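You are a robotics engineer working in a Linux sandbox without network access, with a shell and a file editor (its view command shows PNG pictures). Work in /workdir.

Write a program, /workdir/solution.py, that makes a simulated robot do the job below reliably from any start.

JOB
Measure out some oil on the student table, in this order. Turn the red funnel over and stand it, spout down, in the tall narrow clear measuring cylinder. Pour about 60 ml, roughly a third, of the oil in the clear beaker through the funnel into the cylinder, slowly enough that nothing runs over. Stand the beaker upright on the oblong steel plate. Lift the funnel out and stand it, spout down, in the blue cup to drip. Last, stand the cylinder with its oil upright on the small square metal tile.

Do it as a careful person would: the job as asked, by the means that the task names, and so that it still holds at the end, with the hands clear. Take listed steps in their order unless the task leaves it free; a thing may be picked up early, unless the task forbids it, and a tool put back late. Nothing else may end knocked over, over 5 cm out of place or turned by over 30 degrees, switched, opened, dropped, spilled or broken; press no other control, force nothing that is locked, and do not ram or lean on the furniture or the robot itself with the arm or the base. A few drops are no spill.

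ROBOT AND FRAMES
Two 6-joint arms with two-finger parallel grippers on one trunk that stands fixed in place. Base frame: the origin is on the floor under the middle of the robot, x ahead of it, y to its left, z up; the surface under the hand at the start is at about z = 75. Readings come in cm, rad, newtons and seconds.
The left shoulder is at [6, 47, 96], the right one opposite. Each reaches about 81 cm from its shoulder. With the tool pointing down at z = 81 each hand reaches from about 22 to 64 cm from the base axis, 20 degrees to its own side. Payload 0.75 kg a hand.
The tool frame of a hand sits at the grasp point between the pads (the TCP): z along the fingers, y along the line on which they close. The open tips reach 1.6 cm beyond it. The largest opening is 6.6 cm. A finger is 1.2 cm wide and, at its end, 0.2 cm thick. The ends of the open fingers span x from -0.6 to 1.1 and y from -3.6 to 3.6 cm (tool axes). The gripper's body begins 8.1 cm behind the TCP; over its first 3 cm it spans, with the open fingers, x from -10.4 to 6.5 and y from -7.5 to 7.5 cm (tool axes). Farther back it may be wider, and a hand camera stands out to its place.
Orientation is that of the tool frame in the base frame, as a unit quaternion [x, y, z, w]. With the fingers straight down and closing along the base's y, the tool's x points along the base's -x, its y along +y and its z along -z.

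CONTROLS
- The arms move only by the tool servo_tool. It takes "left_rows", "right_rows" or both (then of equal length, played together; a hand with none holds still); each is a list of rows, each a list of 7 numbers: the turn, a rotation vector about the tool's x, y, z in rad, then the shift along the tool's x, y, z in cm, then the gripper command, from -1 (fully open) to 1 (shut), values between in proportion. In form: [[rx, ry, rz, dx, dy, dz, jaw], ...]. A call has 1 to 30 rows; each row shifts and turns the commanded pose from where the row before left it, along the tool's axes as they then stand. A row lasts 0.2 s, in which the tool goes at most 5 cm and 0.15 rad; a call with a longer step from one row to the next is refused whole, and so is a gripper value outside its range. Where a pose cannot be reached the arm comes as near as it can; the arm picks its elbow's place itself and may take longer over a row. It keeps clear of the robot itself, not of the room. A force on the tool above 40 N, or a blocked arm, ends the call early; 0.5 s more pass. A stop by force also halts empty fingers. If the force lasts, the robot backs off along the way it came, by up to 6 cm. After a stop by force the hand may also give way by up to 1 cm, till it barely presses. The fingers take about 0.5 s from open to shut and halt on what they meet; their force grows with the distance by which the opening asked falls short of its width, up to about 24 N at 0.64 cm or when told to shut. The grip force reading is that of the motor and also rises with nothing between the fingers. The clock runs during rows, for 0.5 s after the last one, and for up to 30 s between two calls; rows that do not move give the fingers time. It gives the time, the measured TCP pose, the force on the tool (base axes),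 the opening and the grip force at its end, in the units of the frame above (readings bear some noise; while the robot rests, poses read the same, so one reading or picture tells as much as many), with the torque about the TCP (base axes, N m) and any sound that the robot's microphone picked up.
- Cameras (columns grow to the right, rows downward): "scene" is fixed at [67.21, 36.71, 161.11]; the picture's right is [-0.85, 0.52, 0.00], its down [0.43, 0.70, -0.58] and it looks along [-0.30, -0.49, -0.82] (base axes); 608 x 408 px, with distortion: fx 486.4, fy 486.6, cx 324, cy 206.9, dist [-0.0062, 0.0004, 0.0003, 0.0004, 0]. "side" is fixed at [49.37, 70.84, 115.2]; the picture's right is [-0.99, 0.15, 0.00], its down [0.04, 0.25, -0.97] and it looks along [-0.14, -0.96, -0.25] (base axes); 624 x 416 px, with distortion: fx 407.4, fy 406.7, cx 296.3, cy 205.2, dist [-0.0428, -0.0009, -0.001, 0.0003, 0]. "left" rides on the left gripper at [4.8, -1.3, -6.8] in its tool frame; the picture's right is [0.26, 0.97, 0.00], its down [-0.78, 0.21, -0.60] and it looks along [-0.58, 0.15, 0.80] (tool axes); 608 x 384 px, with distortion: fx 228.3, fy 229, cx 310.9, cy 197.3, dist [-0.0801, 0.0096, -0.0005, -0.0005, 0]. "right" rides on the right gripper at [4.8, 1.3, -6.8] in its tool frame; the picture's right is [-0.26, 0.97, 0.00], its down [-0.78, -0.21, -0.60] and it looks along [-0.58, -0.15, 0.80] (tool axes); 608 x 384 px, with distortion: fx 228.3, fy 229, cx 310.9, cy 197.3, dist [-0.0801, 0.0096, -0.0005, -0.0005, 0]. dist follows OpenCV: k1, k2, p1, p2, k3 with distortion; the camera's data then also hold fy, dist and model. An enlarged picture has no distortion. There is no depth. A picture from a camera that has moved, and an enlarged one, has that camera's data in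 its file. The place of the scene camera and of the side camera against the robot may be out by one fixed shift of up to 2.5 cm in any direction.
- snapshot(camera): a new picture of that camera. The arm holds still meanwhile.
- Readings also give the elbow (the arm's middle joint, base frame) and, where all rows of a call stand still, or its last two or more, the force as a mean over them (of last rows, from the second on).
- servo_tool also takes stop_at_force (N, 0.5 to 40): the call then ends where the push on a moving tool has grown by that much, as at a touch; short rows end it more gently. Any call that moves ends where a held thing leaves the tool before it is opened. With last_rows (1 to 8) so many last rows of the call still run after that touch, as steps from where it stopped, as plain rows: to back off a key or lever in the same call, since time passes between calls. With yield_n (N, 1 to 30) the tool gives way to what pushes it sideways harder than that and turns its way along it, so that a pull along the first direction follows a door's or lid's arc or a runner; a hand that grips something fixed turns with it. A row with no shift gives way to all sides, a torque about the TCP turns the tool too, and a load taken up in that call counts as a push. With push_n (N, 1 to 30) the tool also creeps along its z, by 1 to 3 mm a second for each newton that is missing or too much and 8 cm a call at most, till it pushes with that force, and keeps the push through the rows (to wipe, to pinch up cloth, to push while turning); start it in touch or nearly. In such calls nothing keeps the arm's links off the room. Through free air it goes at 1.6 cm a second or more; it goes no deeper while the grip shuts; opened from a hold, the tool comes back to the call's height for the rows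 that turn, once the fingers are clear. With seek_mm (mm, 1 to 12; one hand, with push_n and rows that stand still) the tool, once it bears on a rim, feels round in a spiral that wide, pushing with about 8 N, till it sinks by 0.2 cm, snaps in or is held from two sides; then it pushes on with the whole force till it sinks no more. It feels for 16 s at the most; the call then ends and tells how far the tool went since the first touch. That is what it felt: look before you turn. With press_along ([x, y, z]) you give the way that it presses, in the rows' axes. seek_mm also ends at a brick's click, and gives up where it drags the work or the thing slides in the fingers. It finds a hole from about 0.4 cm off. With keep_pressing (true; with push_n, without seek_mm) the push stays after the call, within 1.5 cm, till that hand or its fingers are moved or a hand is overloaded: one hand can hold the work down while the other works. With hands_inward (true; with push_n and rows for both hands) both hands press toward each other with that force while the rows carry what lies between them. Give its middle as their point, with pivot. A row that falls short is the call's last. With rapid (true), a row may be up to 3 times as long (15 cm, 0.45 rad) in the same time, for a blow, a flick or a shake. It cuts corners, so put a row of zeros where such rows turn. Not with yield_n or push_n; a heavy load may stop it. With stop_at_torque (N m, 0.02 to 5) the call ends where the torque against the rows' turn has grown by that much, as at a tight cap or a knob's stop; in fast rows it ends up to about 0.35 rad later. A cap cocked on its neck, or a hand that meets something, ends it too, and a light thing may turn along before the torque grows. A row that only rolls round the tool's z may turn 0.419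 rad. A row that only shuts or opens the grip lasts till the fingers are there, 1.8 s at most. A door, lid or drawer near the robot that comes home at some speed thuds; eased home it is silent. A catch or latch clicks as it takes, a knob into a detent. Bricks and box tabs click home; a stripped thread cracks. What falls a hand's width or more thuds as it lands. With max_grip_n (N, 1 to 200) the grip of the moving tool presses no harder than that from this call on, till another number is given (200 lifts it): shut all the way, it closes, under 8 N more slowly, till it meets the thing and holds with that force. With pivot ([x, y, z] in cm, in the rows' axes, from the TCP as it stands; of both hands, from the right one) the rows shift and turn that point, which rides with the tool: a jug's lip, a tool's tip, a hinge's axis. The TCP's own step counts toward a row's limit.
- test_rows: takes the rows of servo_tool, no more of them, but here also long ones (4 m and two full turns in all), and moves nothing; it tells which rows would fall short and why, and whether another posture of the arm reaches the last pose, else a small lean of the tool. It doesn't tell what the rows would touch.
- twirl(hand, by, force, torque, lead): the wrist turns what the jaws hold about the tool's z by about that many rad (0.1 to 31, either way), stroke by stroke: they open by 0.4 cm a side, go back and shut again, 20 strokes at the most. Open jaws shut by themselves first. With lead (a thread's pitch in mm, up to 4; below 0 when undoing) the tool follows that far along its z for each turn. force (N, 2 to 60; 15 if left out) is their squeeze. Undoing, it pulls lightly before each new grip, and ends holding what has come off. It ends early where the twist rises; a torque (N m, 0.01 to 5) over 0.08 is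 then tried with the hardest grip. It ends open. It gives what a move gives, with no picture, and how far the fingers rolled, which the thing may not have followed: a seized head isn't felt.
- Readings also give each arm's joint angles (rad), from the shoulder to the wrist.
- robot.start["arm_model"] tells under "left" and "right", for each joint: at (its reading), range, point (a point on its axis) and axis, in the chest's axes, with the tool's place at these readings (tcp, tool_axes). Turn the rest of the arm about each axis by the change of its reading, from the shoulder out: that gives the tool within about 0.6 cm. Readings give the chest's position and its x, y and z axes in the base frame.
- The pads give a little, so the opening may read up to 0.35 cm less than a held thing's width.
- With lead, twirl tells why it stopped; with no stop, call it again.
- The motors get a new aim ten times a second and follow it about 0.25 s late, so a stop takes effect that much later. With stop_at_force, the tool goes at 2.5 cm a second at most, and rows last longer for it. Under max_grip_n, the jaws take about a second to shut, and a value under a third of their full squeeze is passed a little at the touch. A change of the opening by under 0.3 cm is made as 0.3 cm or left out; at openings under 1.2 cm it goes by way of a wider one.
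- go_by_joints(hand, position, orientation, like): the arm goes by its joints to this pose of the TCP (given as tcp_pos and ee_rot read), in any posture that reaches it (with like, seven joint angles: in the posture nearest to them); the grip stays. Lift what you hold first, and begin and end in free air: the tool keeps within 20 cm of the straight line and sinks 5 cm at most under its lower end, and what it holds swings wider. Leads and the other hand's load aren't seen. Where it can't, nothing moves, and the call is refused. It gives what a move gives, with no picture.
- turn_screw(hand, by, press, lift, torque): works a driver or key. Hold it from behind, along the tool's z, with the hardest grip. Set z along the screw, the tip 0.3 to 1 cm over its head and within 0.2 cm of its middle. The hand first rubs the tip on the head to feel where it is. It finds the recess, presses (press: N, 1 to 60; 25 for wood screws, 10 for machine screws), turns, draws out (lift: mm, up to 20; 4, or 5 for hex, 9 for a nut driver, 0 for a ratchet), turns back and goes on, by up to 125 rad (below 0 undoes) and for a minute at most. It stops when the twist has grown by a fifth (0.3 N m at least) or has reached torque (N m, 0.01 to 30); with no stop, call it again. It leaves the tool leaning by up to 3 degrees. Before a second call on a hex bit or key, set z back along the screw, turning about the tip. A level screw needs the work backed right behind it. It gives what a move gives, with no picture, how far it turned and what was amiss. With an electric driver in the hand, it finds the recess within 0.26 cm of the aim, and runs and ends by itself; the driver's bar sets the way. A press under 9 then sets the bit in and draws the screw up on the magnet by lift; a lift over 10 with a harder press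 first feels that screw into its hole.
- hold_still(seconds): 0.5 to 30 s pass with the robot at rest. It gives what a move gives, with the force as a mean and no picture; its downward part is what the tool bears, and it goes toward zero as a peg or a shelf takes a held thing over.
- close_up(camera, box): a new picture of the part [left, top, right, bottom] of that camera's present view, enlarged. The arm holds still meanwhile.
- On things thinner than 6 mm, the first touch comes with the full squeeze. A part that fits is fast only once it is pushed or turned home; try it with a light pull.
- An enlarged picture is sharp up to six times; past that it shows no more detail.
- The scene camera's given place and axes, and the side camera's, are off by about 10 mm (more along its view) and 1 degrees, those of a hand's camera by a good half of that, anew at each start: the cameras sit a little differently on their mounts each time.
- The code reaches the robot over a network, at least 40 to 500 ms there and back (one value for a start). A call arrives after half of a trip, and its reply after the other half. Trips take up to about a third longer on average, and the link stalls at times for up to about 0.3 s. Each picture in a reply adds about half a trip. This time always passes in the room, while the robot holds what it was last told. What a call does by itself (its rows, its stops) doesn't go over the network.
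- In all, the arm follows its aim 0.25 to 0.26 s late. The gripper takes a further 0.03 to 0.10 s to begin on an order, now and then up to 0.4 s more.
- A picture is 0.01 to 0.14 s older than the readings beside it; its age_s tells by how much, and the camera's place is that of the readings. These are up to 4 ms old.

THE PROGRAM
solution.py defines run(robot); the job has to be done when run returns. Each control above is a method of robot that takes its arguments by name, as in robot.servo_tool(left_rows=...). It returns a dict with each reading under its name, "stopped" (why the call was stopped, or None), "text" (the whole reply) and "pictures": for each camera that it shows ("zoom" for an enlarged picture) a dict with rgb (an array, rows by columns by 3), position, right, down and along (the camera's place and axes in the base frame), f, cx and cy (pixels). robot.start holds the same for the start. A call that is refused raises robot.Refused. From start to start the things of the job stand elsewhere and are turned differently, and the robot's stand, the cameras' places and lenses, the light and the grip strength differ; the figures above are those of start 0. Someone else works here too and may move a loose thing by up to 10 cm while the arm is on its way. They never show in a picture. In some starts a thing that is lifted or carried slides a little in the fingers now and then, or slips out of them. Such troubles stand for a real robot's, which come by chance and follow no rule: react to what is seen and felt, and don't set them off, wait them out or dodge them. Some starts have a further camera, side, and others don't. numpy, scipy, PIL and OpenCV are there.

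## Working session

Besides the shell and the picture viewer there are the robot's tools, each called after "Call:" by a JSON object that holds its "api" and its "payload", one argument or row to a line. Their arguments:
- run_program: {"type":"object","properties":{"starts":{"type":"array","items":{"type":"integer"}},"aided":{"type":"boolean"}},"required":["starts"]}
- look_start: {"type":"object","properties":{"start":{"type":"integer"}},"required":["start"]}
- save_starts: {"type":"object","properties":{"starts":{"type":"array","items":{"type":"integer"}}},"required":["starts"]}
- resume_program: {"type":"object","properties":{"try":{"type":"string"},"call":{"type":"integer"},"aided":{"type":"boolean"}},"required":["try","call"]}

Start 0 reads:
time: 0.0
left_tcp_pos: [27.64, 8.9, 112.6]
left_ee_rot: [0.001, 1.0, 0.005, -0.003]
left_wrist_force: [-0.9, 1.3, -0.7]
left_moment: [0.04, -0.02, -0.02]
left_gripper_width: 6.6
left_gripper_force: 0.0
left_joint angles: [1.054, 0.351, 0.0, 0.862, 0.0, 1.939, 1.052]
left_elbow: [13.9, 33.2, 122.12]
right_tcp_pos: [30.16, -18.58, 112.68]
right_ee_rot: [-0.001, 1.0, -0.004, -0.003]
right_wrist_force: [-0.4, -1.4, 0.1]
right_moment: [-0.02, 0.0, -0.02]
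right_gripper_width: 6.6
right_gripper_force: 0.0
right_joint angles: [0.867, 0.082, 0.0, 1.244, -0.002, 1.826, 0.864]
right_elbow: [11.4, -40.58, 125.41]
chest position: [0.0, -0.01, 95.99]
chest axes: [[1.0, 0.0, 0.0], [0.0, 1.0, 0.0], [0.0, 0.0, 1.0]]
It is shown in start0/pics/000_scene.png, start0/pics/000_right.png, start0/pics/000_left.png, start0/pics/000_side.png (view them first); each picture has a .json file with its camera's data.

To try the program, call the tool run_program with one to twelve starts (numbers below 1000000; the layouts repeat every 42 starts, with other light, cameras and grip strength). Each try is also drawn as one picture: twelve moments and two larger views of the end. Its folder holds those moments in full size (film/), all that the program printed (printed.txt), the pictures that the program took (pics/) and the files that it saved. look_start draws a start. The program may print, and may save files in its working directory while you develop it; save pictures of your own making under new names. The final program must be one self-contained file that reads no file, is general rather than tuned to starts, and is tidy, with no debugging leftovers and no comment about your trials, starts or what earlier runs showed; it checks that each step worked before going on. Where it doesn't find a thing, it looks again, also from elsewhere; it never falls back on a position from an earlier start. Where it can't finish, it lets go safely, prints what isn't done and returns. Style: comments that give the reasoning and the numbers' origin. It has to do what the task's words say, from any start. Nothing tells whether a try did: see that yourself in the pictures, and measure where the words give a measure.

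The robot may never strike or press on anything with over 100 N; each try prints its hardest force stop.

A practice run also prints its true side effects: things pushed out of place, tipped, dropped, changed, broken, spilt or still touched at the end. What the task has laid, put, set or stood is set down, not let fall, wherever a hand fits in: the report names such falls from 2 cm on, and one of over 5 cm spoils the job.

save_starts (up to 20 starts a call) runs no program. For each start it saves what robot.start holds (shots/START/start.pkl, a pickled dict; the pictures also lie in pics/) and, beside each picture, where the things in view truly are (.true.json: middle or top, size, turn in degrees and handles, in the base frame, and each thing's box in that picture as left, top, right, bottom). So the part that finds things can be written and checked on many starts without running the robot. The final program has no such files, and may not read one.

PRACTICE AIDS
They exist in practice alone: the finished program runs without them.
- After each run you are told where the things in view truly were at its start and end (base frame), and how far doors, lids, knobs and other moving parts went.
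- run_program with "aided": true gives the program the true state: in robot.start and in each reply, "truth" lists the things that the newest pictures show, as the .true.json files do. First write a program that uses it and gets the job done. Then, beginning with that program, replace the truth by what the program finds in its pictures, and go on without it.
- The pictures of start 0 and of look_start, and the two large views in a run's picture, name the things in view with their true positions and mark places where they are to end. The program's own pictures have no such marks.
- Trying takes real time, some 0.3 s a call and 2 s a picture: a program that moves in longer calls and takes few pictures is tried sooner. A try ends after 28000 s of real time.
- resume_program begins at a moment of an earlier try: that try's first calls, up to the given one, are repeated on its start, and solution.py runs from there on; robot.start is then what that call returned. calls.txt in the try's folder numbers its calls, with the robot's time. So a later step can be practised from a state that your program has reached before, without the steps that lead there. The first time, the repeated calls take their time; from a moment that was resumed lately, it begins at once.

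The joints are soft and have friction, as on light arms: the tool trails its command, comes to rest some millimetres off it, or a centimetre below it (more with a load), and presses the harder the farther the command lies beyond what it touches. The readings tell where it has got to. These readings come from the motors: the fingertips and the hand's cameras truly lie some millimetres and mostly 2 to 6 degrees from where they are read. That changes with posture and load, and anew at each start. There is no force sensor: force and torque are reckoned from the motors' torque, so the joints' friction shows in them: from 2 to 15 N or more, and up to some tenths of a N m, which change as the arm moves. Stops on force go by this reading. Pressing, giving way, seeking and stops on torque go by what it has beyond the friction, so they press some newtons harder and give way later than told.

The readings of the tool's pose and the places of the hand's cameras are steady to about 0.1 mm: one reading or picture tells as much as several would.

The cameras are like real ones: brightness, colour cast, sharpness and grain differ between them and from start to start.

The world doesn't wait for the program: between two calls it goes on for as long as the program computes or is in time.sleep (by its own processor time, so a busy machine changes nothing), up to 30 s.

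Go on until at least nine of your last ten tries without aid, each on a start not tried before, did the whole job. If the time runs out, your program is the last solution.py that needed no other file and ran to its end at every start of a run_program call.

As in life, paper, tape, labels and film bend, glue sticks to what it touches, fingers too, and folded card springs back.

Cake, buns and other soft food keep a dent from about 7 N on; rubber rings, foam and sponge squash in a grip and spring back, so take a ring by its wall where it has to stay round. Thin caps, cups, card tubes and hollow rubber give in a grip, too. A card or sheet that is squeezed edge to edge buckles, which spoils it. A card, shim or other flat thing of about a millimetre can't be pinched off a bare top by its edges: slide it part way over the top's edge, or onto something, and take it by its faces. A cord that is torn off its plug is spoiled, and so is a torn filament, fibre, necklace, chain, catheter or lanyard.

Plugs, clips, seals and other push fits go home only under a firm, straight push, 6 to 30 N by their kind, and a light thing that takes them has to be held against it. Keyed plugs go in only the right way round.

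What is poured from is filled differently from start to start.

```bash
cd /workdir; ls -laR . | head -60; for f in start0/pics/*.json; do echo $f; cat $f; echo; done; nproc; free -g; python3 -c "import cv2, scipy, numpy; print(cv2.__version__, scipy.__version__, numpy.__version__)"; pip list 2>/dev/null
```

```text
.:
total 16
drwxr-xr-x  4 agent agent 4096 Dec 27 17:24 .
drwxr-xr-x 22 root  root  4096 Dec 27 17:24 ..
drwxr-xr-x  2 agent agent 4096 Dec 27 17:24 pics
drwxr-xr-x  3 agent agent 4096 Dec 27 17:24 start0

./pics:
total 8
drwxr-xr-x 2 agent agent 4096 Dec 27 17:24 .
drwxr-xr-x 4 agent agent 4096 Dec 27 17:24 ..

./start0:
total 12
drwxr-xr-x 3 agent agent 4096 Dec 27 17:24 .
drwxr-xr-x 4 agent agent 4096 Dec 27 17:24 ..
drwxr-xr-x 2 agent agent 4096 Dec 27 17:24 pics

./start0/pics:
total 1352
drwxr-xr-x 2 agent agent   4096 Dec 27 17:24 .
drwxr-xr-x 3 agent agent   4096 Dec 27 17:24 ..
-rw-r--r-- 1 agent agent    273 Jan  1  1970 000_left.json
-rw-r--r-- 1 agent agent 270005 Jan  1  1970 000_left.png
-rw-r--r-- 1 agent agent    279 Jan  1  1970 000_right.json
-rw-r--r-- 1 agent agent 360421 Jan  1  1970 000_right.png
-rw-r--r-- 1 agent agent    273 Jan  1  1970 000_scene.json
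-rw-r--r-- 1 agent agent 352583 Jan  1  1970 000_scene.png
-rw-r--r-- 1 agent agent    274 Jan  1  1970 000_side.json
-rw-r--r-- 1 agent agent 371188 Jan  1  1970 000_side.png
start0/pics/000_left.json
{"position": [22.89, 7.61, 119.48], "right": [-0.2554, 0.9668, 0.0107], "down": [0.779, 0.1992, 0.5945], "along": [0.5726, 0.1602, -0.804], "f": 228.3, "cx": 310.9, "cy": 197.3, "fy": 229.0, "dist": [-0.0801, 0.0096, -0.0005, -0.0005, 0], "model": "radial", "age_s": 0.019}
start0/pics/000_right.json
{"position": [25.54, -17.26, 119.53], "right": [0.2539, 0.9672, -0.0103], "down": [0.7795, -0.1982, 0.5943], "along": [0.5727, -0.1589, -0.8042], "f": 228.3, "cx": 310.9, "cy": 197.3, "fy": 229.0, "dist": [-0.0801, 0.0096, -0.0005, -0.0005, 0], "model": "radial", "age_s": 0.037}
start0/pics/000_scene.json
{"position": [67.21, 36.71, 161.11], "right": [-0.8535, 0.521, 0.0], "down": [0.4262, 0.6981, -0.5754], "along": [-0.2998, -0.4911, -0.8179], "f": 486.4, "cx": 324.0, "cy": 206.9, "fy": 486.6, "dist": [-0.0062, 0.0004, 0.0003, 0.0004, 0], "model": "radial", "age_s": 0.041}
start0/pics/000_side.json
{"position": [49.37, 70.84, 115.2], "right": [-0.9894, 0.1454, 0.0], "down": [0.0363, 0.2468, -0.9684], "along": [-0.1408, -0.9581, -0.2495], "f": 407.4, "cx": 296.3, "cy": 205.2, "fy": 406.7, "dist": [-0.0428, -0.0009, -0.001, 0.0003, 0], "model": "radial", "age_s": 0.049}
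2
               total        used        free      shared  buff/cache   available
Mem:               3           0           3           0           0           3
Swap:              0           0           0
4.12.0 1.16.1 2.3.5
```

View /workdir/start0/pics/000_scene.png

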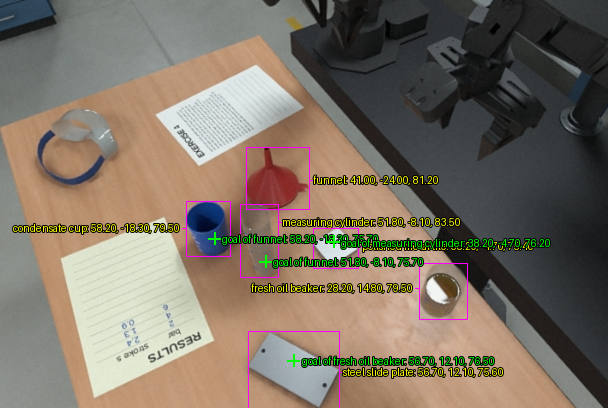

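View /workdir/start0/pics/000_side.png

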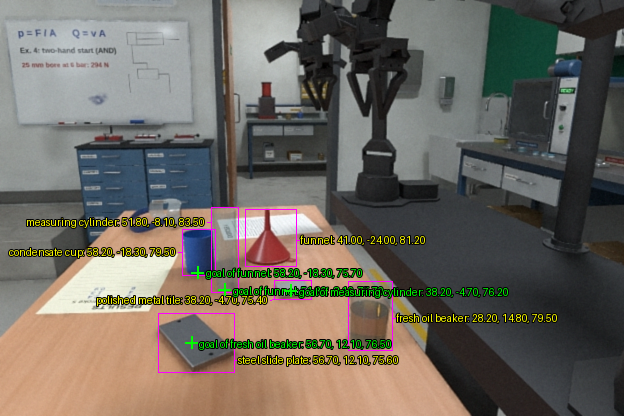

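View /workdir/start0/pics/000_left.png

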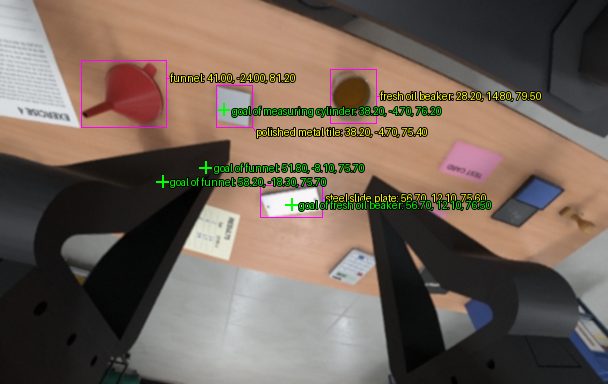

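View /workdir/start0/pics/000_right.png

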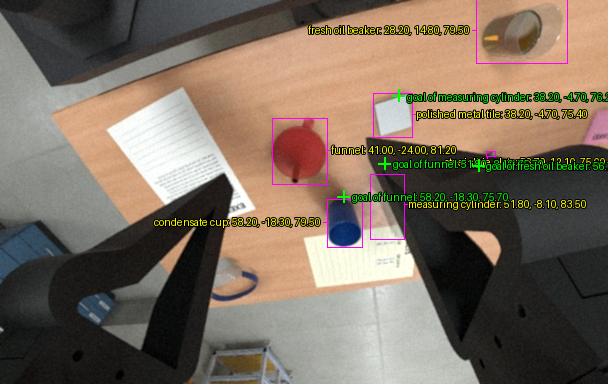

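Call:
{"api": "save_starts", "payload": {
  "starts": [0,1,2,3,4,5,6,7,8,9,10,11,12,13,14,15,16,17,18,19]
}}

```text
shots/0: start.pkl, pics/000_scene.true.json, pics/000_right.true.json, pics/000_left.true.json, pics/000_side.true.json
shots/1: start.pkl, pics/000_scene.true.json, pics/000_right.true.json, pics/000_left.true.json, pics/000_side.true.json
shots/2: start.pkl, pics/000_scene.true.json, pics/000_right.true.json, pics/000_left.true.json, pics/000_side.true.json
shots/3: start.pkl, pics/000_scene.true.json, pics/000_right.true.json, pics/000_left.true.json, pics/000_side.true.json
shots/4: start.pkl, pics/000_scene.true.json, pics/000_right.true.json, pics/000_left.true.json, pics/000_side.true.json
shots/5: start.pkl, pics/000_scene.true.json, pics/000_right.true.json, pics/000_left.true.json, pics/000_side.true.json
shots/6: start.pkl, pics/000_scene.true.json, pics/000_right.true.json, pics/000_left.true.json, pics/000_side.true.json
shots/7: start.pkl, pics/000_scene.true.json, pics/000_right.true.json, pics/000_left.true.json, pics/000_side.true.json
shots/8: start.pkl, pics/000_scene.true.json, pics/000_right.true.json, pics/000_left.true.json, pics/000_side.true.json
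shots/9: start.pkl, pics/000_scene.true.json, pics/000_right.true.json, pics/000_left.true.json, pics/000_side.true.json
shots/10: start.pkl, pics/000_scene.true.json, pics/000_right.true.json, pics/000_left.true.json, pics/000_side.true.json
shots/11: start.pkl, pics/000_scene.true.json, pics/000_right.true.json, pics/000_left.true.json, pics/000_side.true.json
shots/12: start.pkl, pics/000_scene.true.json, pics/000_right.true.json, pics/000_left.true.json, pics/000_side.true.json
shots/13: start.pkl, pics/000_scene.true.json, pics/000_right.true.json, pics/000_left.true.json, pics/000_side.true.json
shots/14: start.pkl, pics/000_scene.true.json, pics/000_right.true.json, pics/000_left.true.json, pics/000_side.true.json
shots/15: start.pkl, pics/000_scene.true.json, pics/000_right.true.json, pics/000_left.true.json, pics/000_side.true.json
shots/16: start.pkl, pics/000_scene.true.json, pics/000_right.true.json, pics/000_left.true.json, pics/000_side.true.json
shots/17: start.pkl, pics/000_scene.true.json, pics/000_right.true.json, pics/000_left.true.json, pics/000_side.true.json
shots/18: start.pkl, pics/000_scene.true.json, pics/000_right.true.json, pics/000_left.true.json, pics/000_side.true.json
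shots/19: start.pkl, pics/000_scene.true.json, pics/000_right.true.json, pics/000_left.true.json, pics/000_side.true.json
```

```bash
cd /workdir; ls shots shots/0 shots/0/pics; cat shots/0/pics/000_scene.true.json; echo; python3 -c "
import pickle
s=pickle.load(open('shots/0/start.pkl','rb'))
for k,v in s.items():
    if k=='pictures':
        for c,p in v.items(): print(c,{a:(b if a!='rgb' else b.shape) for a,b in p.items()})
    else: print(k,':',v)
"
```

```text
shots:
0
1
10
11
12
13
14
15
16
17
18
19
2
3
4
5
6
7
8
9

shots/0:
pics
start.pkl

shots/0/pics:
000_left.json
000_left.png
000_left.true.json
000_right.json
000_right.png
000_right.true.json
000_scene.json
000_scene.png
000_scene.true.json
000_side.json
000_side.png
000_side.true.json
{"time_s": 0.0, "things": [{"name": "funnel", "centre": [41.0, -24.0, 81.2], "size": [13.5, 11.5, 12.5], "yaw": 149.0, "tilt": 0, "foot_top_z": [75.0, 87.5], "box": [246, 147, 309, 209]}, {"name": "measuring cylinder", "centre": [51.8, -8.1, 83.5], "size": [5.2, 5.1, 17.0], "yaw": 113.0, "tilt": 0, "foot_top_z": [75.0, 92.0], "box": [240, 204, 278, 277]}, {"name": "fresh oil beaker", "centre": [28.2, 14.8, 79.5], "size": [6.8, 6.6, 9.0], "yaw": 88.0, "tilt": 0, "foot_top_z": [75.0, 84.0], "box": [419, 263, 467, 319]}, {"name": "steel slide plate", "centre": [56.7, 12.1, 75.6], "size": [14.0, 7.0, 1.2], "yaw": 121.0, "tilt": 0, "foot_top_z": [75.0, 76.2], "box": [248, 331, 339, 409]}, {"name": "condensate cup", "centre": [58.2, -18.3, 79.5], "size": [7.2, 7.0, 9.0], "yaw": 118.0, "tilt": 0, "foot_top_z": [75.0, 84.0], "box": [186, 201, 230, 256]}, {"name": "polished metal tile", "centre": [38.2, -4.7, 75.4], "size": [6.4, 6.4, 0.9], "yaw": 96.0, "tilt": 0, "foot_top_z": [75.0, 75.9], "box": [313, 228, 358, 268]}]}
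stopped : None
text : time: 0.0
left_tcp_pos: [27.64, 8.9, 112.6]
left_ee_rot: [0.001, 1.0, 0.005, -0.003]
left_wrist_force: [-0.9, 1.3, -0.7]
left_moment: [0.04, -0.02, -0.02]
left_gripper_width: 6.6
left_gripper_force: 0.0
left_joint angles: [1.054, 0.351, 0.0, 0.862, 0.0, 1.939, 1.052]
left_elbow: [13.9, 33.2, 122.12]
right_tcp_pos: [30.16, -18.58, 112.68]
right_ee_rot: [-0.001, 1.0, -0.004, -0.003]
right_wrist_force: [-0.4, -1.4, 0.1]
right_moment: [-0.02, 0.0, -0.02]
right_gripper_width: 6.6
right_gripper_force: 0.0
right_joint angles: [0.867, 0.082, 0.0, 1.244, -0.002, 1.826, 0.864]
right_elbow: [11.4, -40.58, 125.41]
chest position: [0.0, -0.01, 95.99]
chest axes: [[1.0, 0.0, 0.0], [0.0, 1.0, 0.0], [0.0, 0.0, 1.0]]
time : 0.0
left_tcp_pos : [27.64, 8.9, 112.6]
left_ee_rot : [0.001, 1.0, 0.005, -0.003]
left_wrist_force : [-0.9, 1.3, -0.7]
left_moment : [0.04, -0.02, -0.02]
left_gripper_width : 6.6
left_gripper_force : 0.0
left_joint angles : [1.054, 0.351, 0.0, 0.862, 0.0, 1.939, 1.052]
left_elbow : [13.9, 33.2, 122.12]
right_tcp_pos : [30.16, -18.58, 112.68]
right_ee_rot : [-0.001, 1.0, -0.004, -0.003]
right_wrist_force : [-0.4, -1.4, 0.1]
right_moment : [-0.02, 0.0, -0.02]
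right_gripper_width : 6.6
right_gripper_force : 0.0
right_joint angles : [0.867, 0.082, 0.0, 1.244, -0.002, 1.826, 0.864]
right_elbow : [11.4, -40.58, 125.41]
chest position : [0.0, -0.01, 95.99]
chest axes : [[1.0, 0.0, 0.0], [0.0, 1.0, 0.0], [0.0, 0.0, 1.0]]
scene {'position': array([ 67.21,  36.71, 161.11]), 'right': array([-0.8535,  0.521 ,  0.    ]), 'down': array([ 0.4262,  0.6981, -0.5754]), 'along': array([-0.2998, -0.4911, -0.8179]), 'f': 486.4, 'cx': 324.0, 'cy': 206.9, 'fy': 486.6, 'dist': array([-0.0062,  0.0004,  0.0003,  0.0004,  0.    ]), 'model': 'radial', 'age_s': 0.041, 'rgb': (408, 608, 3)}
right {'position': array([ 25.54, -17.26, 119.53]), 'right': array([ 0.2539,  0.9672, -0.0103]), 'down': array([ 0.7795, -0.1982,  0.5943]), 'along': array([ 0.5727, -0.1589, -0.8042]), 'f': 228.3, 'cx': 310.9, 'cy': 197.3, 'fy': 229.0, 'dist': array([-0.0801,  0.0096, -0.0005, -0.0005,  0.    ]), 'model': 'radial', 'age_s': 0.037, 'rgb': (384, 608, 3)}
left {'position': array([ 22.89,   7.61, 119.48]), 'right': array([-0.2554,  0.9668,  0.0107]), 'down': array([0.779 , 0.1992, 0.5945]), 'along': array([ 0.5726,  0.1602, -0.804 ]), 'f': 228.3, 'cx': 310.9, 'cy': 197.3, 'fy': 229.0, 'dist': array([-0.0801,  0.0096, -0.0005, -0.0005,  0.    ]), 'model': 'radial', 'age_s': 0.019, 'rgb': (384, 608, 3)}
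side {'position': array([ 49.37,  70.84, 115.2 ]), 'right': array([-0.9894,  0.1454,  0.    ]), 'down': array([ 0.0363,  0.2468, -0.9684]), 'along': array([-0.1408, -0.9581, -0.2495]), 'f': 407.4, 'cx': 296.3, 'cy': 205.2, 'fy': 406.7, 'dist': array([-0.0428, -0.0009, -0.001 ,  0.0003,  0.    ]), 'model': 'radial', 'age_s': 0.049, 'rgb': (416, 624, 3)}
arm_model : {'left': {'at': [1.05418, 0.35168, 0.0, 0.86307, 0.00035, 1.93854, 1.05261], 'range': [[-3.05433, 3.05433], [-1.81514, 1.22173], [0.0, 0.0], [0.03491, 3.10669], [-3.05433, 3.05433], [-1.8326, 2.19911], [-3.05433, 3.05433]], 'point': [[6.0, 47.0, -4.81], [6.0, 47.0, 0.0], [6.0, 47.0, 0.0], [13.86, 33.15, 26.11], [23.12, 16.85, 33.09], [27.75, 8.71, 36.57], [27.69, 8.81, 26.1]], 'axis': [[0.0, 0.0, -1.0], [0.8695, 0.4939, 0.0], [0.0, 0.0, 0.0], [0.8695, 0.4939, 0.0], [-0.4629, 0.815, -0.3486], [0.8696, 0.4938, -0.0003], [0.006, -0.01, 0.9999]], 'slides': [False, False, False, False, False, False, False], 'tcp': [27.64, 8.9, 16.6], 'tool_axes': [[-1.0, 0.0009, 0.0052], [0.0009, 1.0, 0.01], [-0.0052, 0.01, -0.9999]]}, 'right': {'at': [0.86656, 0.08168, 0.0, 1.24512, -0.00122, 1.82544, 0.86341], 'range': [[-3.05433, 3.05433], [-1.81514, 1.22173], [0.0, 0.0], [0.03491, 3.10669], [-3.05433, 3.05433], [-1.8326, 2.19911], [-3.05433, 3.05433]], 'point': [[6.0, -47.0, -4.8], [6.0, -47.0, 0.0], [6.0, -47.0, 0.0], [11.43, -40.61, 29.41], [23.99, -25.82, 34.24], [30.28, -18.42, 36.66], [30.21, -18.52, 26.18]], 'axis': [[0.0, 0.0, 1.0], [-0.7621, 0.6474, 0.0], [0.0, 0.0, 0.0], [-0.7621, 0.6474, 0.0], [0.6283, 0.7396, 0.2415], [-0.7619, 0.6477, -0.0012], [-0.0061, -0.009, -0.9999]], 'slides': [False, False, False, False, False, False, False], 'tcp': [30.16, -18.6, 16.68], 'tool_axes': [[-1.0, -0.002, 0.0053], [-0.0021, 1.0, -0.009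], [-0.0053, -0.009, -0.9999]]}}
```

Call:
{"api": "save_starts", "payload": {
  "starts": [20,21,22,23,24,25,26,27,28,29,30,31,32,33,34,35,36,37,38,39]
}}

```text
shots/20: start.pkl, pics/000_scene.true.json, pics/000_right.true.json, pics/000_left.true.json, pics/000_side.true.json
shots/21: start.pkl, pics/000_scene.true.json, pics/000_right.true.json, pics/000_left.true.json, pics/000_side.true.json
shots/22: start.pkl, pics/000_scene.true.json, pics/000_right.true.json, pics/000_left.true.json, pics/000_side.true.json
shots/23: start.pkl, pics/000_scene.true.json, pics/000_right.true.json, pics/000_left.true.json, pics/000_side.true.json
shots/24: start.pkl, pics/000_scene.true.json, pics/000_right.true.json, pics/000_left.true.json, pics/000_side.true.json
shots/25: start.pkl, pics/000_scene.true.json, pics/000_right.true.json, pics/000_left.true.json, pics/000_side.true.json
shots/26: start.pkl, pics/000_scene.true.json, pics/000_right.true.json, pics/000_left.true.json, pics/000_side.true.json
shots/27: start.pkl, pics/000_scene.true.json, pics/000_right.true.json, pics/000_left.true.json, pics/000_side.true.json
shots/28: start.pkl, pics/000_scene.true.json, pics/000_right.true.json, pics/000_left.true.json, pics/000_side.true.json
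shots/29: start.pkl, pics/000_scene.true.json, pics/000_right.true.json, pics/000_left.true.json, pics/000_side.true.json
shots/30: start.pkl, pics/000_scene.true.json, pics/000_right.true.json, pics/000_left.true.json, pics/000_side.true.json
shots/31: start.pkl, pics/000_scene.true.json, pics/000_right.true.json, pics/000_left.true.json, pics/000_side.true.json
shots/32: start.pkl, pics/000_scene.true.json, pics/000_right.true.json, pics/000_left.true.json, pics/000_side.true.json
shots/33: start.pkl, pics/000_scene.true.json, pics/000_right.true.json, pics/000_left.true.json, pics/000_side.true.json
shots/34: start.pkl, pics/000_scene.true.json, pics/000_right.true.json, pics/000_left.true.json, pics/000_side.true.json
shots/35: start.pkl, pics/000_scene.true.json, pics/000_right.true.json, pics/000_left.true.json, pics/000_side.true.json
shots/36: start.pkl, pics/000_scene.true.json, pics/000_right.true.json, pics/000_left.true.json, pics/000_side.true.json
shots/37: start.pkl, pics/000_scene.true.json, pics/000_right.true.json, pics/000_left.true.json, pics/000_side.true.json
shots/38: start.pkl, pics/000_scene.true.json, pics/000_right.true.json, pics/000_left.true.json, pics/000_side.true.json
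shots/39: start.pkl, pics/000_scene.true.json, pics/000_right.true.json, pics/000_left.true.json, pics/000_side.true.json
```

Call:
{"api": "save_starts", "payload": {
  "starts": [40,41,42,43,44,45]
}}

```text
shots/40: start.pkl, pics/000_scene.true.json, pics/000_right.true.json, pics/000_left.true.json, pics/000_side.true.json
shots/41: start.pkl, pics/000_scene.true.json, pics/000_right.true.json, pics/000_left.true.json, pics/000_side.true.json
shots/42: start.pkl, pics/000_scene.true.json, pics/000_right.true.json, pics/000_left.true.json, pics/000_side.true.json
shots/43: start.pkl, pics/000_scene.true.json, pics/000_right.true.json, pics/000_left.true.json, pics/000_side.true.json
shots/44: start.pkl, pics/000_scene.true.json, pics/000_right.true.json, pics/000_left.true.json, pics/000_side.true.json
shots/45: start.pkl, pics/000_scene.true.json, pics/000_right.true.json, pics/000_left.true.json, pics/000_side.true.json
```

```bash
cd /workdir; mkdir -p dev; cat > dev/tab.py <<'E'
import json,glob,pickle,os
names=['funnel','measuring cylinder','fresh oil beaker','steel slide plate','condensate cup','polished metal tile']
for s in range(46):
    if not os.path.exists(f'shots/{s}'): continue
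    T={}
    seen={}
    for f in glob.glob(f'shots/{s}/pics/*.true.json'):
        for t in json.load(open(f))['things']:
            T[t['name']]=t
            seen.setdefault(t['name'],[]).append(f.split('_')[-1][:2])
    st=pickle.load(open(f'shots/{s}/start.pkl','rb'))
    print(s, 'side' in st, st['chest position'], st['left_tcp_pos'],st['right_tcp_pos'], 'scene',st['scene']['position'], st['side']['position'] if 'side' in st else '')
    for n in T:
        t=T[n]; print('    ',n[:18].ljust(18),t['centre'],t['size'],t['yaw'],t['tilt'],t['foot_top_z'],sorted(seen[n]))
E
python3 dev/tab.py | head -120
```

```text
Traceback (most recent call last):
  File "/workdir/dev/tab.py", line 12, in <module>
    print(s, 'side' in st, st['chest position'], st['left_tcp_pos'],st['right_tcp_pos'], 'scene',st['scene']['position'], st['side']['position'] if 'side' in st else '')
                                                                                                 ~~^^^^^^^^^
KeyError: 'scene'
```

```bash
cd /workdir; sed -i "s/'side' in st, /'side' in st['pictures'], /; s/st\['scene'\]/st['pictures']['scene']/; s/st\['side'\]\['position'\] if 'side' in st else/st['pictures']['side']['position'] if 'side' in st['pictures'] else/" dev/tab.py; python3 dev/tab.py > dev/tab.txt; head -70 dev/tab.txt; grep -v '^    ' dev/tab.txt | cut -c1-200
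```

```text
0 True [0.0, -0.01, 95.99] [27.64, 8.9, 112.6] [30.16, -18.58, 112.68] scene [ 67.21  36.71 161.11] [ 49.37  70.84 115.2 ]
     funnel             [41.0, -24.0, 81.2] [13.5, 11.5, 12.5] 149.0 0 [75.0, 87.5] ['le', 'ri', 'sc', 'si']
     measuring cylinder [51.8, -8.1, 83.5] [5.2, 5.1, 17.0] 113.0 0 [75.0, 92.0] ['le', 'ri', 'sc', 'si']
     fresh oil beaker   [28.2, 14.8, 79.5] [6.8, 6.6, 9.0] 88.0 0 [75.0, 84.0] ['le', 'ri', 'sc', 'si']
     steel slide plate  [56.7, 12.1, 75.6] [14.0, 7.0, 1.2] 121.0 0 [75.0, 76.2] ['le', 'ri', 'sc', 'si']
     condensate cup     [58.2, -18.3, 79.5] [7.2, 7.0, 9.0] 118.0 0 [75.0, 84.0] ['le', 'ri', 'sc', 'si']
     polished metal til [38.2, -4.7, 75.4] [6.4, 6.4, 0.9] 96.0 0 [75.0, 75.9] ['le', 'ri', 'sc', 'si']
1 True [-0.01, -0.0, 96.0] [30.56, 17.87, 112.69] [27.1, -10.39, 112.57] scene [ 83.28  50.99 153.6 ] [107.09 -28.25 128.48]
     funnel             [33.7, -10.3, 81.2] [13.5, 11.5, 12.5] -106.0 0 [75.0, 87.5] ['le', 'ri', 'sc', 'si']
     measuring cylinder [47.0, 1.5, 83.5] [5.2, 5.1, 17.0] -173.0 0 [75.0, 92.0] ['le', 'ri', 'sc', 'si']
     fresh oil beaker   [43.0, 13.7, 79.5] [6.8, 6.6, 9.0] -131.0 0 [75.0, 84.0] ['le', 'ri', 'sc', 'si']
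     steel slide plate  [62.3, 23.8, 75.6] [14.0, 7.0, 1.2] 56.0 0 [75.0, 76.2] ['le', 'ri', 'sc', 'si']
     condensate cup     [49.9, -10.7, 79.5] [7.2, 7.0, 9.0] -28.0 0 [75.0, 84.0] ['le', 'ri', 'sc', 'si']
     polished metal til [30.6, 16.0, 75.4] [6.4, 6.4, 0.9] -82.0 0 [75.0, 75.9] ['le', 'ri', 'sc', 'si']
2 True [-0.0, -0.0, 96.01] [30.41, 18.28, 112.66] [27.59, -9.03, 112.53] scene [ 69.4   50.7  165.34] [ 46.92  89.15 127.56]
     funnel             [29.8, -1.9, 81.2] [13.5, 11.5, 12.5] 128.0 0 [75.0, 87.5] ['le', 'ri', 'sc', 'si']
     measuring cylinder [44.2, -5.8, 83.5] [5.2, 5.1, 17.0] 56.0 0 [75.0, 92.0] ['le', 'ri', 'sc', 'si']
     fresh oil beaker   [39.7, 27.2, 79.5] [6.8, 6.6, 9.0] 36.0 0 [75.0, 84.0] ['le', 'ri', 'sc', 'si']
     steel slide plate  [59.0, 28.6, 75.6] [14.0, 7.0, 1.2] 39.0 0 [75.0, 76.2] ['le', 'ri', 'sc', 'si']
     condensate cup     [56.1, 7.7, 79.5] [7.2, 7.0, 9.0] -163.0 0 [75.0, 84.0] ['le', 'ri', 'sc', 'si']
     polished metal til [28.6, 22.6, 75.4] [6.4, 6.4, 0.9] 72.0 0 [75.0, 75.9] ['le', 'ri', 'sc', 'si']
3 True [-0.0, 0.01, 95.99] [26.8, 11.22, 112.61] [27.54, -9.13, 112.55] scene [ 55.69  58.42 161.63] [108.62  94.81 129.52]
     funnel             [31.7, -5.7, 81.2] [13.5, 11.5, 12.5] -85.0 0 [75.0, 87.5] ['le', 'ri', 'sc', 'si']
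     measuring cylinder [54.3, -5.7, 83.5] [5.2, 5.1, 17.0] -88.0 0 [75.0, 92.0] ['le', 'ri', 'sc', 'si']
     fresh oil beaker   [46.5, 24.1, 79.5] [6.8, 6.6, 9.0] 125.0 0 [75.0, 84.0] ['le', 'ri', 'sc', 'si']
     steel slide plate  [60.6, 14.2, 75.6] [14.0, 7.0, 1.2] 34.0 0 [75.0, 76.2] ['le', 'ri', 'sc', 'si']
     condensate cup     [63.7, -4.1, 79.5] [7.2, 7.0, 9.0] -7.0 0 [75.0, 84.0] ['le', 'ri', 'sc', 'si']
     polished metal til [34.8, 7.8, 75.4] [6.4, 6.4, 0.9] 151.0 0 [75.0, 75.9] ['le', 'ri', 'sc', 'si']
4 True [-0.01, 0.02, 95.99] [26.84, 11.06, 112.65] [31.05, -17.08, 112.65] scene [ 80.38 -55.28 143.31] [111.63  16.84 117.06]
     funnel             [42.4, -21.1, 81.2] [13.5, 11.5, 12.5] -33.0 0 [75.0, 87.5] ['le', 'ri', 'sc', 'si']
     measuring cylinder [51.1, -0.6, 83.5] [5.2, 5.1, 17.0] 54.0 0 [75.0, 92.0] ['le', 'ri', 'sc', 'si']
     fresh oil beaker   [38.9, 9.6, 79.5] [6.8, 6.6, 9.0] -152.0 0 [75.0, 84.0] ['le', 'ri', 'sc', 'si']
     steel slide plate  [56.6, 15.6, 75.6] [14.0, 7.0, 1.2] -106.0 0 [75.0, 76.2] ['le', 'ri', 'sc', 'si']
     condensate cup     [59.1, -18.9, 79.5] [7.2, 7.0, 9.0] 85.0 0 [75.0, 84.0] ['le', 'ri', 'sc', 'si']
     polished metal til [31.3, -5.3, 75.4] [6.4, 6.4, 0.9] -2.0 0 [75.0, 75.9] ['le', 'ri', 'sc', 'si']
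5 True [-0.01, 0.0, 96.0] [27.18, 10.14, 112.56] [25.89, -13.14, 112.7] scene [ 83.93 -14.28 154.36] [ 85.54  94.69 129.8 ]
     funnel             [39.6, -18.3, 81.2] [13.5, 11.5, 12.5] 3.0 0 [75.0, 87.5] ['le', 'ri', 'sc', 'si']
     measuring cylinder [37.0, -3.9, 83.5] [5.2, 5.1, 17.0] 8.0 0 [75.0, 92.0] ['le', 'ri', 'sc', 'si']
     fresh oil beaker   [32.4, 23.4, 79.5] [6.8, 6.6, 9.0] -138.0 0 [75.0, 84.0] ['le', 'ri', 'sc', 'si']
     steel slide plate  [47.2, 13.3, 75.6] [14.0, 7.0, 1.2] 87.0 0 [75.0, 76.2] ['le', 'ri', 'sc', 'si']
     condensate cup     [54.8, -6.6, 79.5] [7.2, 7.0, 9.0] -115.0 0 [75.0, 84.0] ['le', 'ri', 'sc', 'si']
     polished metal til [30.8, 13.9, 75.4] [6.4, 6.4, 0.9] -96.0 0 [75.0, 75.9] ['le', 'ri', 'sc', 'si']
6 True [0.01, 0.01, 96.0] [30.8, 17.52, 112.66] [28.58, -5.35, 112.58] scene [ 89.46 -28.82 148.66] [112.72  21.53 125.65]
     funnel             [41.4, -7.0, 81.2] [13.5, 11.5, 12.5] -118.0 0 [75.0, 87.5] ['le', 'ri', 'sc', 'si']
     measuring cylinder [28.7, -0.7, 83.5] [5.2, 5.1, 17.0] -14.0 0 [75.0, 92.0] ['le', 'ri', 'sc', 'si']
     fresh oil beaker   [41.0, 31.5, 79.5] [6.8, 6.6, 9.0] -148.0 0 [75.0, 84.0] ['le', 'ri', 'sc', 'si']
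     steel slide plate  [59.3, 20.0, 75.6] [14.0, 7.0, 1.2] 167.0 0 [75.0, 76.2] ['le', 'ri', 'sc', 'si']
     condensate cup     [57.4, 0.7, 79.5] [7.2, 7.0, 9.0] -18.0 0 [75.0, 84.0] ['le', 'ri', 'sc', 'si']
     polished metal til [28.9, 15.5, 75.4] [6.4, 6.4, 0.9] -24.0 0 [75.0, 75.9] ['le', 'ri', 'sc', 'si']
7 True [-0.01, 0.01, 96.0] [26.7, 11.44, 115.55] [27.93, -7.77, 112.61] scene [ 78.78  67.08 142.69] [141.13 -29.74 146.87]
     funnel             [39.6, -8.5, 81.2] [13.5, 11.5, 12.5] -93.0 0 [75.0, 87.5] ['le', 'ri', 'sc', 'si']
     measuring cylinder [51.2, 1.5, 83.5] [5.2, 5.1, 17.0] -152.0 0 [75.0, 92.0] ['le', 'ri', 'sc', 'si']
     fresh oil beaker   [48.9, 23.6, 79.5] [6.8, 6.6, 9.0] 20.0 0 [75.0, 84.0] ['le', 'ri', 'sc', 'si']
     steel slide plate  [64.0, 23.8, 75.6] [14.0, 7.0, 1.2] 45.0 0 [75.0, 76.2] ['le', 'ri', 'sc', 'si']
     condensate cup     [56.7, -8.5, 79.5] [7.2, 7.0, 9.0] 102.0 0 [75.0, 84.0] ['le', 'ri', 'sc', 'si']
     polished metal til [33.9, 14.1, 75.4] [6.4, 6.4, 0.9] 13.0 0 [75.0, 75.9] ['le', 'ri', 'sc', 'si']
8 True [0.0, 0.0, 95.99] [25.86, 13.19, 112.62] [28.03, -7.75, 112.59] scene [ 98.46  12.28 145.57] [ 74.61  68.99 122.98]
     funnel             [32.9, -7.7, 81.2] [13.5, 11.5, 12.5] 73.0 0 [75.0, 87.5] ['le', 'ri', 'sc', 'si']
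     measuring cylinder [46.8, 0.9, 83.5] [5.2, 5.1, 17.0] 43.0 0 [75.0, 92.0] ['le', 'ri', 'sc', 'si']
     fresh oil beaker   [48.9, 11.3, 79.5] [6.8, 6.6, 9.0] -171.0 0 [75.0, 84.0] ['le', 'ri', 'sc', 'si']
     steel slide plate  [51.6, 22.4, 75.6] [14.0, 7.0, 1.2] -158.0 0 [75.0, 76.2] ['le', 'ri', 'sc', 'si']
     condensate cup     [60.4, 5.0, 79.5] [7.2, 7.0, 9.0] -90.0 0 [75.0, 84.0] ['le', 'ri', 'sc', 'si']
     polished metal til [36.7, 8.1, 75.4] [6.4, 6.4, 0.9] 70.0 0 [75.0, 75.9] ['le', 'ri', 'sc', 'si']
9 True [0.01, -0.01, 96.0] [28.17, 7.09, 112.61] [30.44, -18.08, 115.5] scene [ 46.89 107.28 160.73] [  18.62 -107.24  144.51]
     funnel             [43.7, -11.7, 81.2] [13.5, 11.5, 12.5] 172.0 0 [75.0, 87.5] ['le', 'ri', 'sc', 'si']
     measuring cylinder [56.1, -11.8, 83.5] [5.2, 5.1, 17.0] 11.0 0 [75.0, 92.0] ['le', 'ri', 'sc', 'si']
     fresh oil beaker   [52.0, 1.6, 79.5] [6.8, 6.6, 9.0] 77.0 0 [75.0, 84.0] ['le', 'ri', 'sc', 'si']
     steel slide plate  [54.0, 23.9, 75.6] [14.0, 7.0, 1.2] 116.0 0 [75.0, 76.2] ['le', 'ri', 'sc', 'si']
     condensate cup     [56.5, -19.6, 79.5] [7.2, 7.0, 9.0] -90.0 0 [75.0, 84.0] ['le', 'ri', 'sc', 'si']
     polished metal til [24.9, 4.3, 75.4] [6.4, 6.4, 0.9] -50.0 0 [75.0, 75.9] ['le', 'ri', 'sc', 'si']
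0 True [0.0, -0.01, 95.99] [27.64, 8.9, 112.6] [30.16, -18.58, 112.68] scene [ 67.21  36.71 161.11] [ 49.37  70.84 115.2 ]
1 True [-0.01, -0.0, 96.0] [30.56, 17.87, 112.69] [27.1, -10.39, 112.57] scene [ 83.28  50.99 153.6 ] [107.09 -28.25 128.48]
2 True [-0.0, -0.0, 96.01] [30.41, 18.28, 112.66] [27.59, -9.03, 112.53] scene [ 69.4   50.7  165.34] [ 46.92  89.15 127.56]
3 True [-0.0, 0.01, 95.99] [26.8, 11.22, 112.61] [27.54, -9.13, 112.55] scene [ 55.69  58.42 161.63] [108.62  94.81 129.52]
4 True [-0.01, 0.02, 95.99] [26.84, 11.06, 112.65] [31.05, -17.08, 112.65] scene [ 80.38 -55.28 143.31] [111.63  16.84 117.06]
5 True [-0.01, 0.0, 96.0] [27.18, 10.14, 112.56] [25.89, -13.14, 112.7] scene [ 83.93 -14.28 154.36] [ 85.54  94.69 129.8 ]
6 True [0.01, 0.01, 96.0] [30.8, 17.52, 112.66] [28.58, -5.35, 112.58] scene [ 89.46 -28.82 148.66] [112.72  21.53 125.65]
7 True [-0.01, 0.01, 96.0] [26.7, 11.44, 115.55] [27.93, -7.77, 112.61] scene [ 78.78  67.08 142.69] [141.13 -29.74 146.87]
8 True [0.0, 0.0, 95.99] [25.86, 13.19, 112.62] [28.03, -7.75, 112.59] scene [ 98.46  12.28 145.57] [ 74.61  68.99 122.98]
9 True [0.01, -0.01, 96.0] [28.17, 7.09, 112.61] [30.44, -18.08, 115.5] scene [ 46.89 107.28 160.73] [  18.62 -107.24  144.51]
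10 True [0.01, 0.01, 96.0] [26.16, 12.61, 112.66] [28.01, -7.77, 112.58] scene [ 69.    33.63 169.49] [ 96.29  98.19 130.6 ]
11 True [-0.01, 0.01, 96.01] [39.68, 47.05, 112.45] [30.05, -18.8, 112.7] scene [ 89.8   16.7  174.58] [ 79.37  87.77 126.76]
12 True [0.01, -0.01, 96.02] [29.16, 20.15, 112.72] [28.08, -7.29, 112.63] scene [ 84.49 -24.84 166.22] [ 81.36  73.81 119.88]
13 True [-0.0, -0.0, 96.01] [30.34, 18.37, 112.68] [28.45, -5.84, 112.5] scene [ 52.07  73.76 149.13] [124.86 -43.55 148.08]
14 True [-0.0, 0.0, 96.01] [26.79, 11.21, 114.78] [27.77, -8.38, 112.59] scene [ 70.24 -33.8  165.39] [ 62.17 115.29 130.55]
15 True [0.03, -0.0, 96.0] [28.09, 7.33, 112.59] [26.89, -10.87, 112.6] scene [   9.96 -131.9   173.27] [ 60.62 -71.48 130.21]
16 True [0.01, 0.0, 96.02] [28.57, 5.34, 112.48] [29.6, -19.44, 112.7] scene [ 77.27 -67.08 142.44] [ 77.29  70.8  121.51]
17 True [-0.01, 0.01, 96.0] [28.08, 21.65, 112.66] [30.05, -47.0, 115.8] scene [ 97.73 -93.72 168.12] [ 56.79  81.44 120.08]Traceback (most recent call last):
  File "/workdir/dev/tab.py", line 14, in <module>
    t=T[n]; print('    ',n[:18].ljust(18),t['centre'],t['size'],t['yaw'],t['tilt'],t['foot_top_z'],sorted(seen[n]))
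                                                      ~^^^^^^^^
KeyError: 'size'
```

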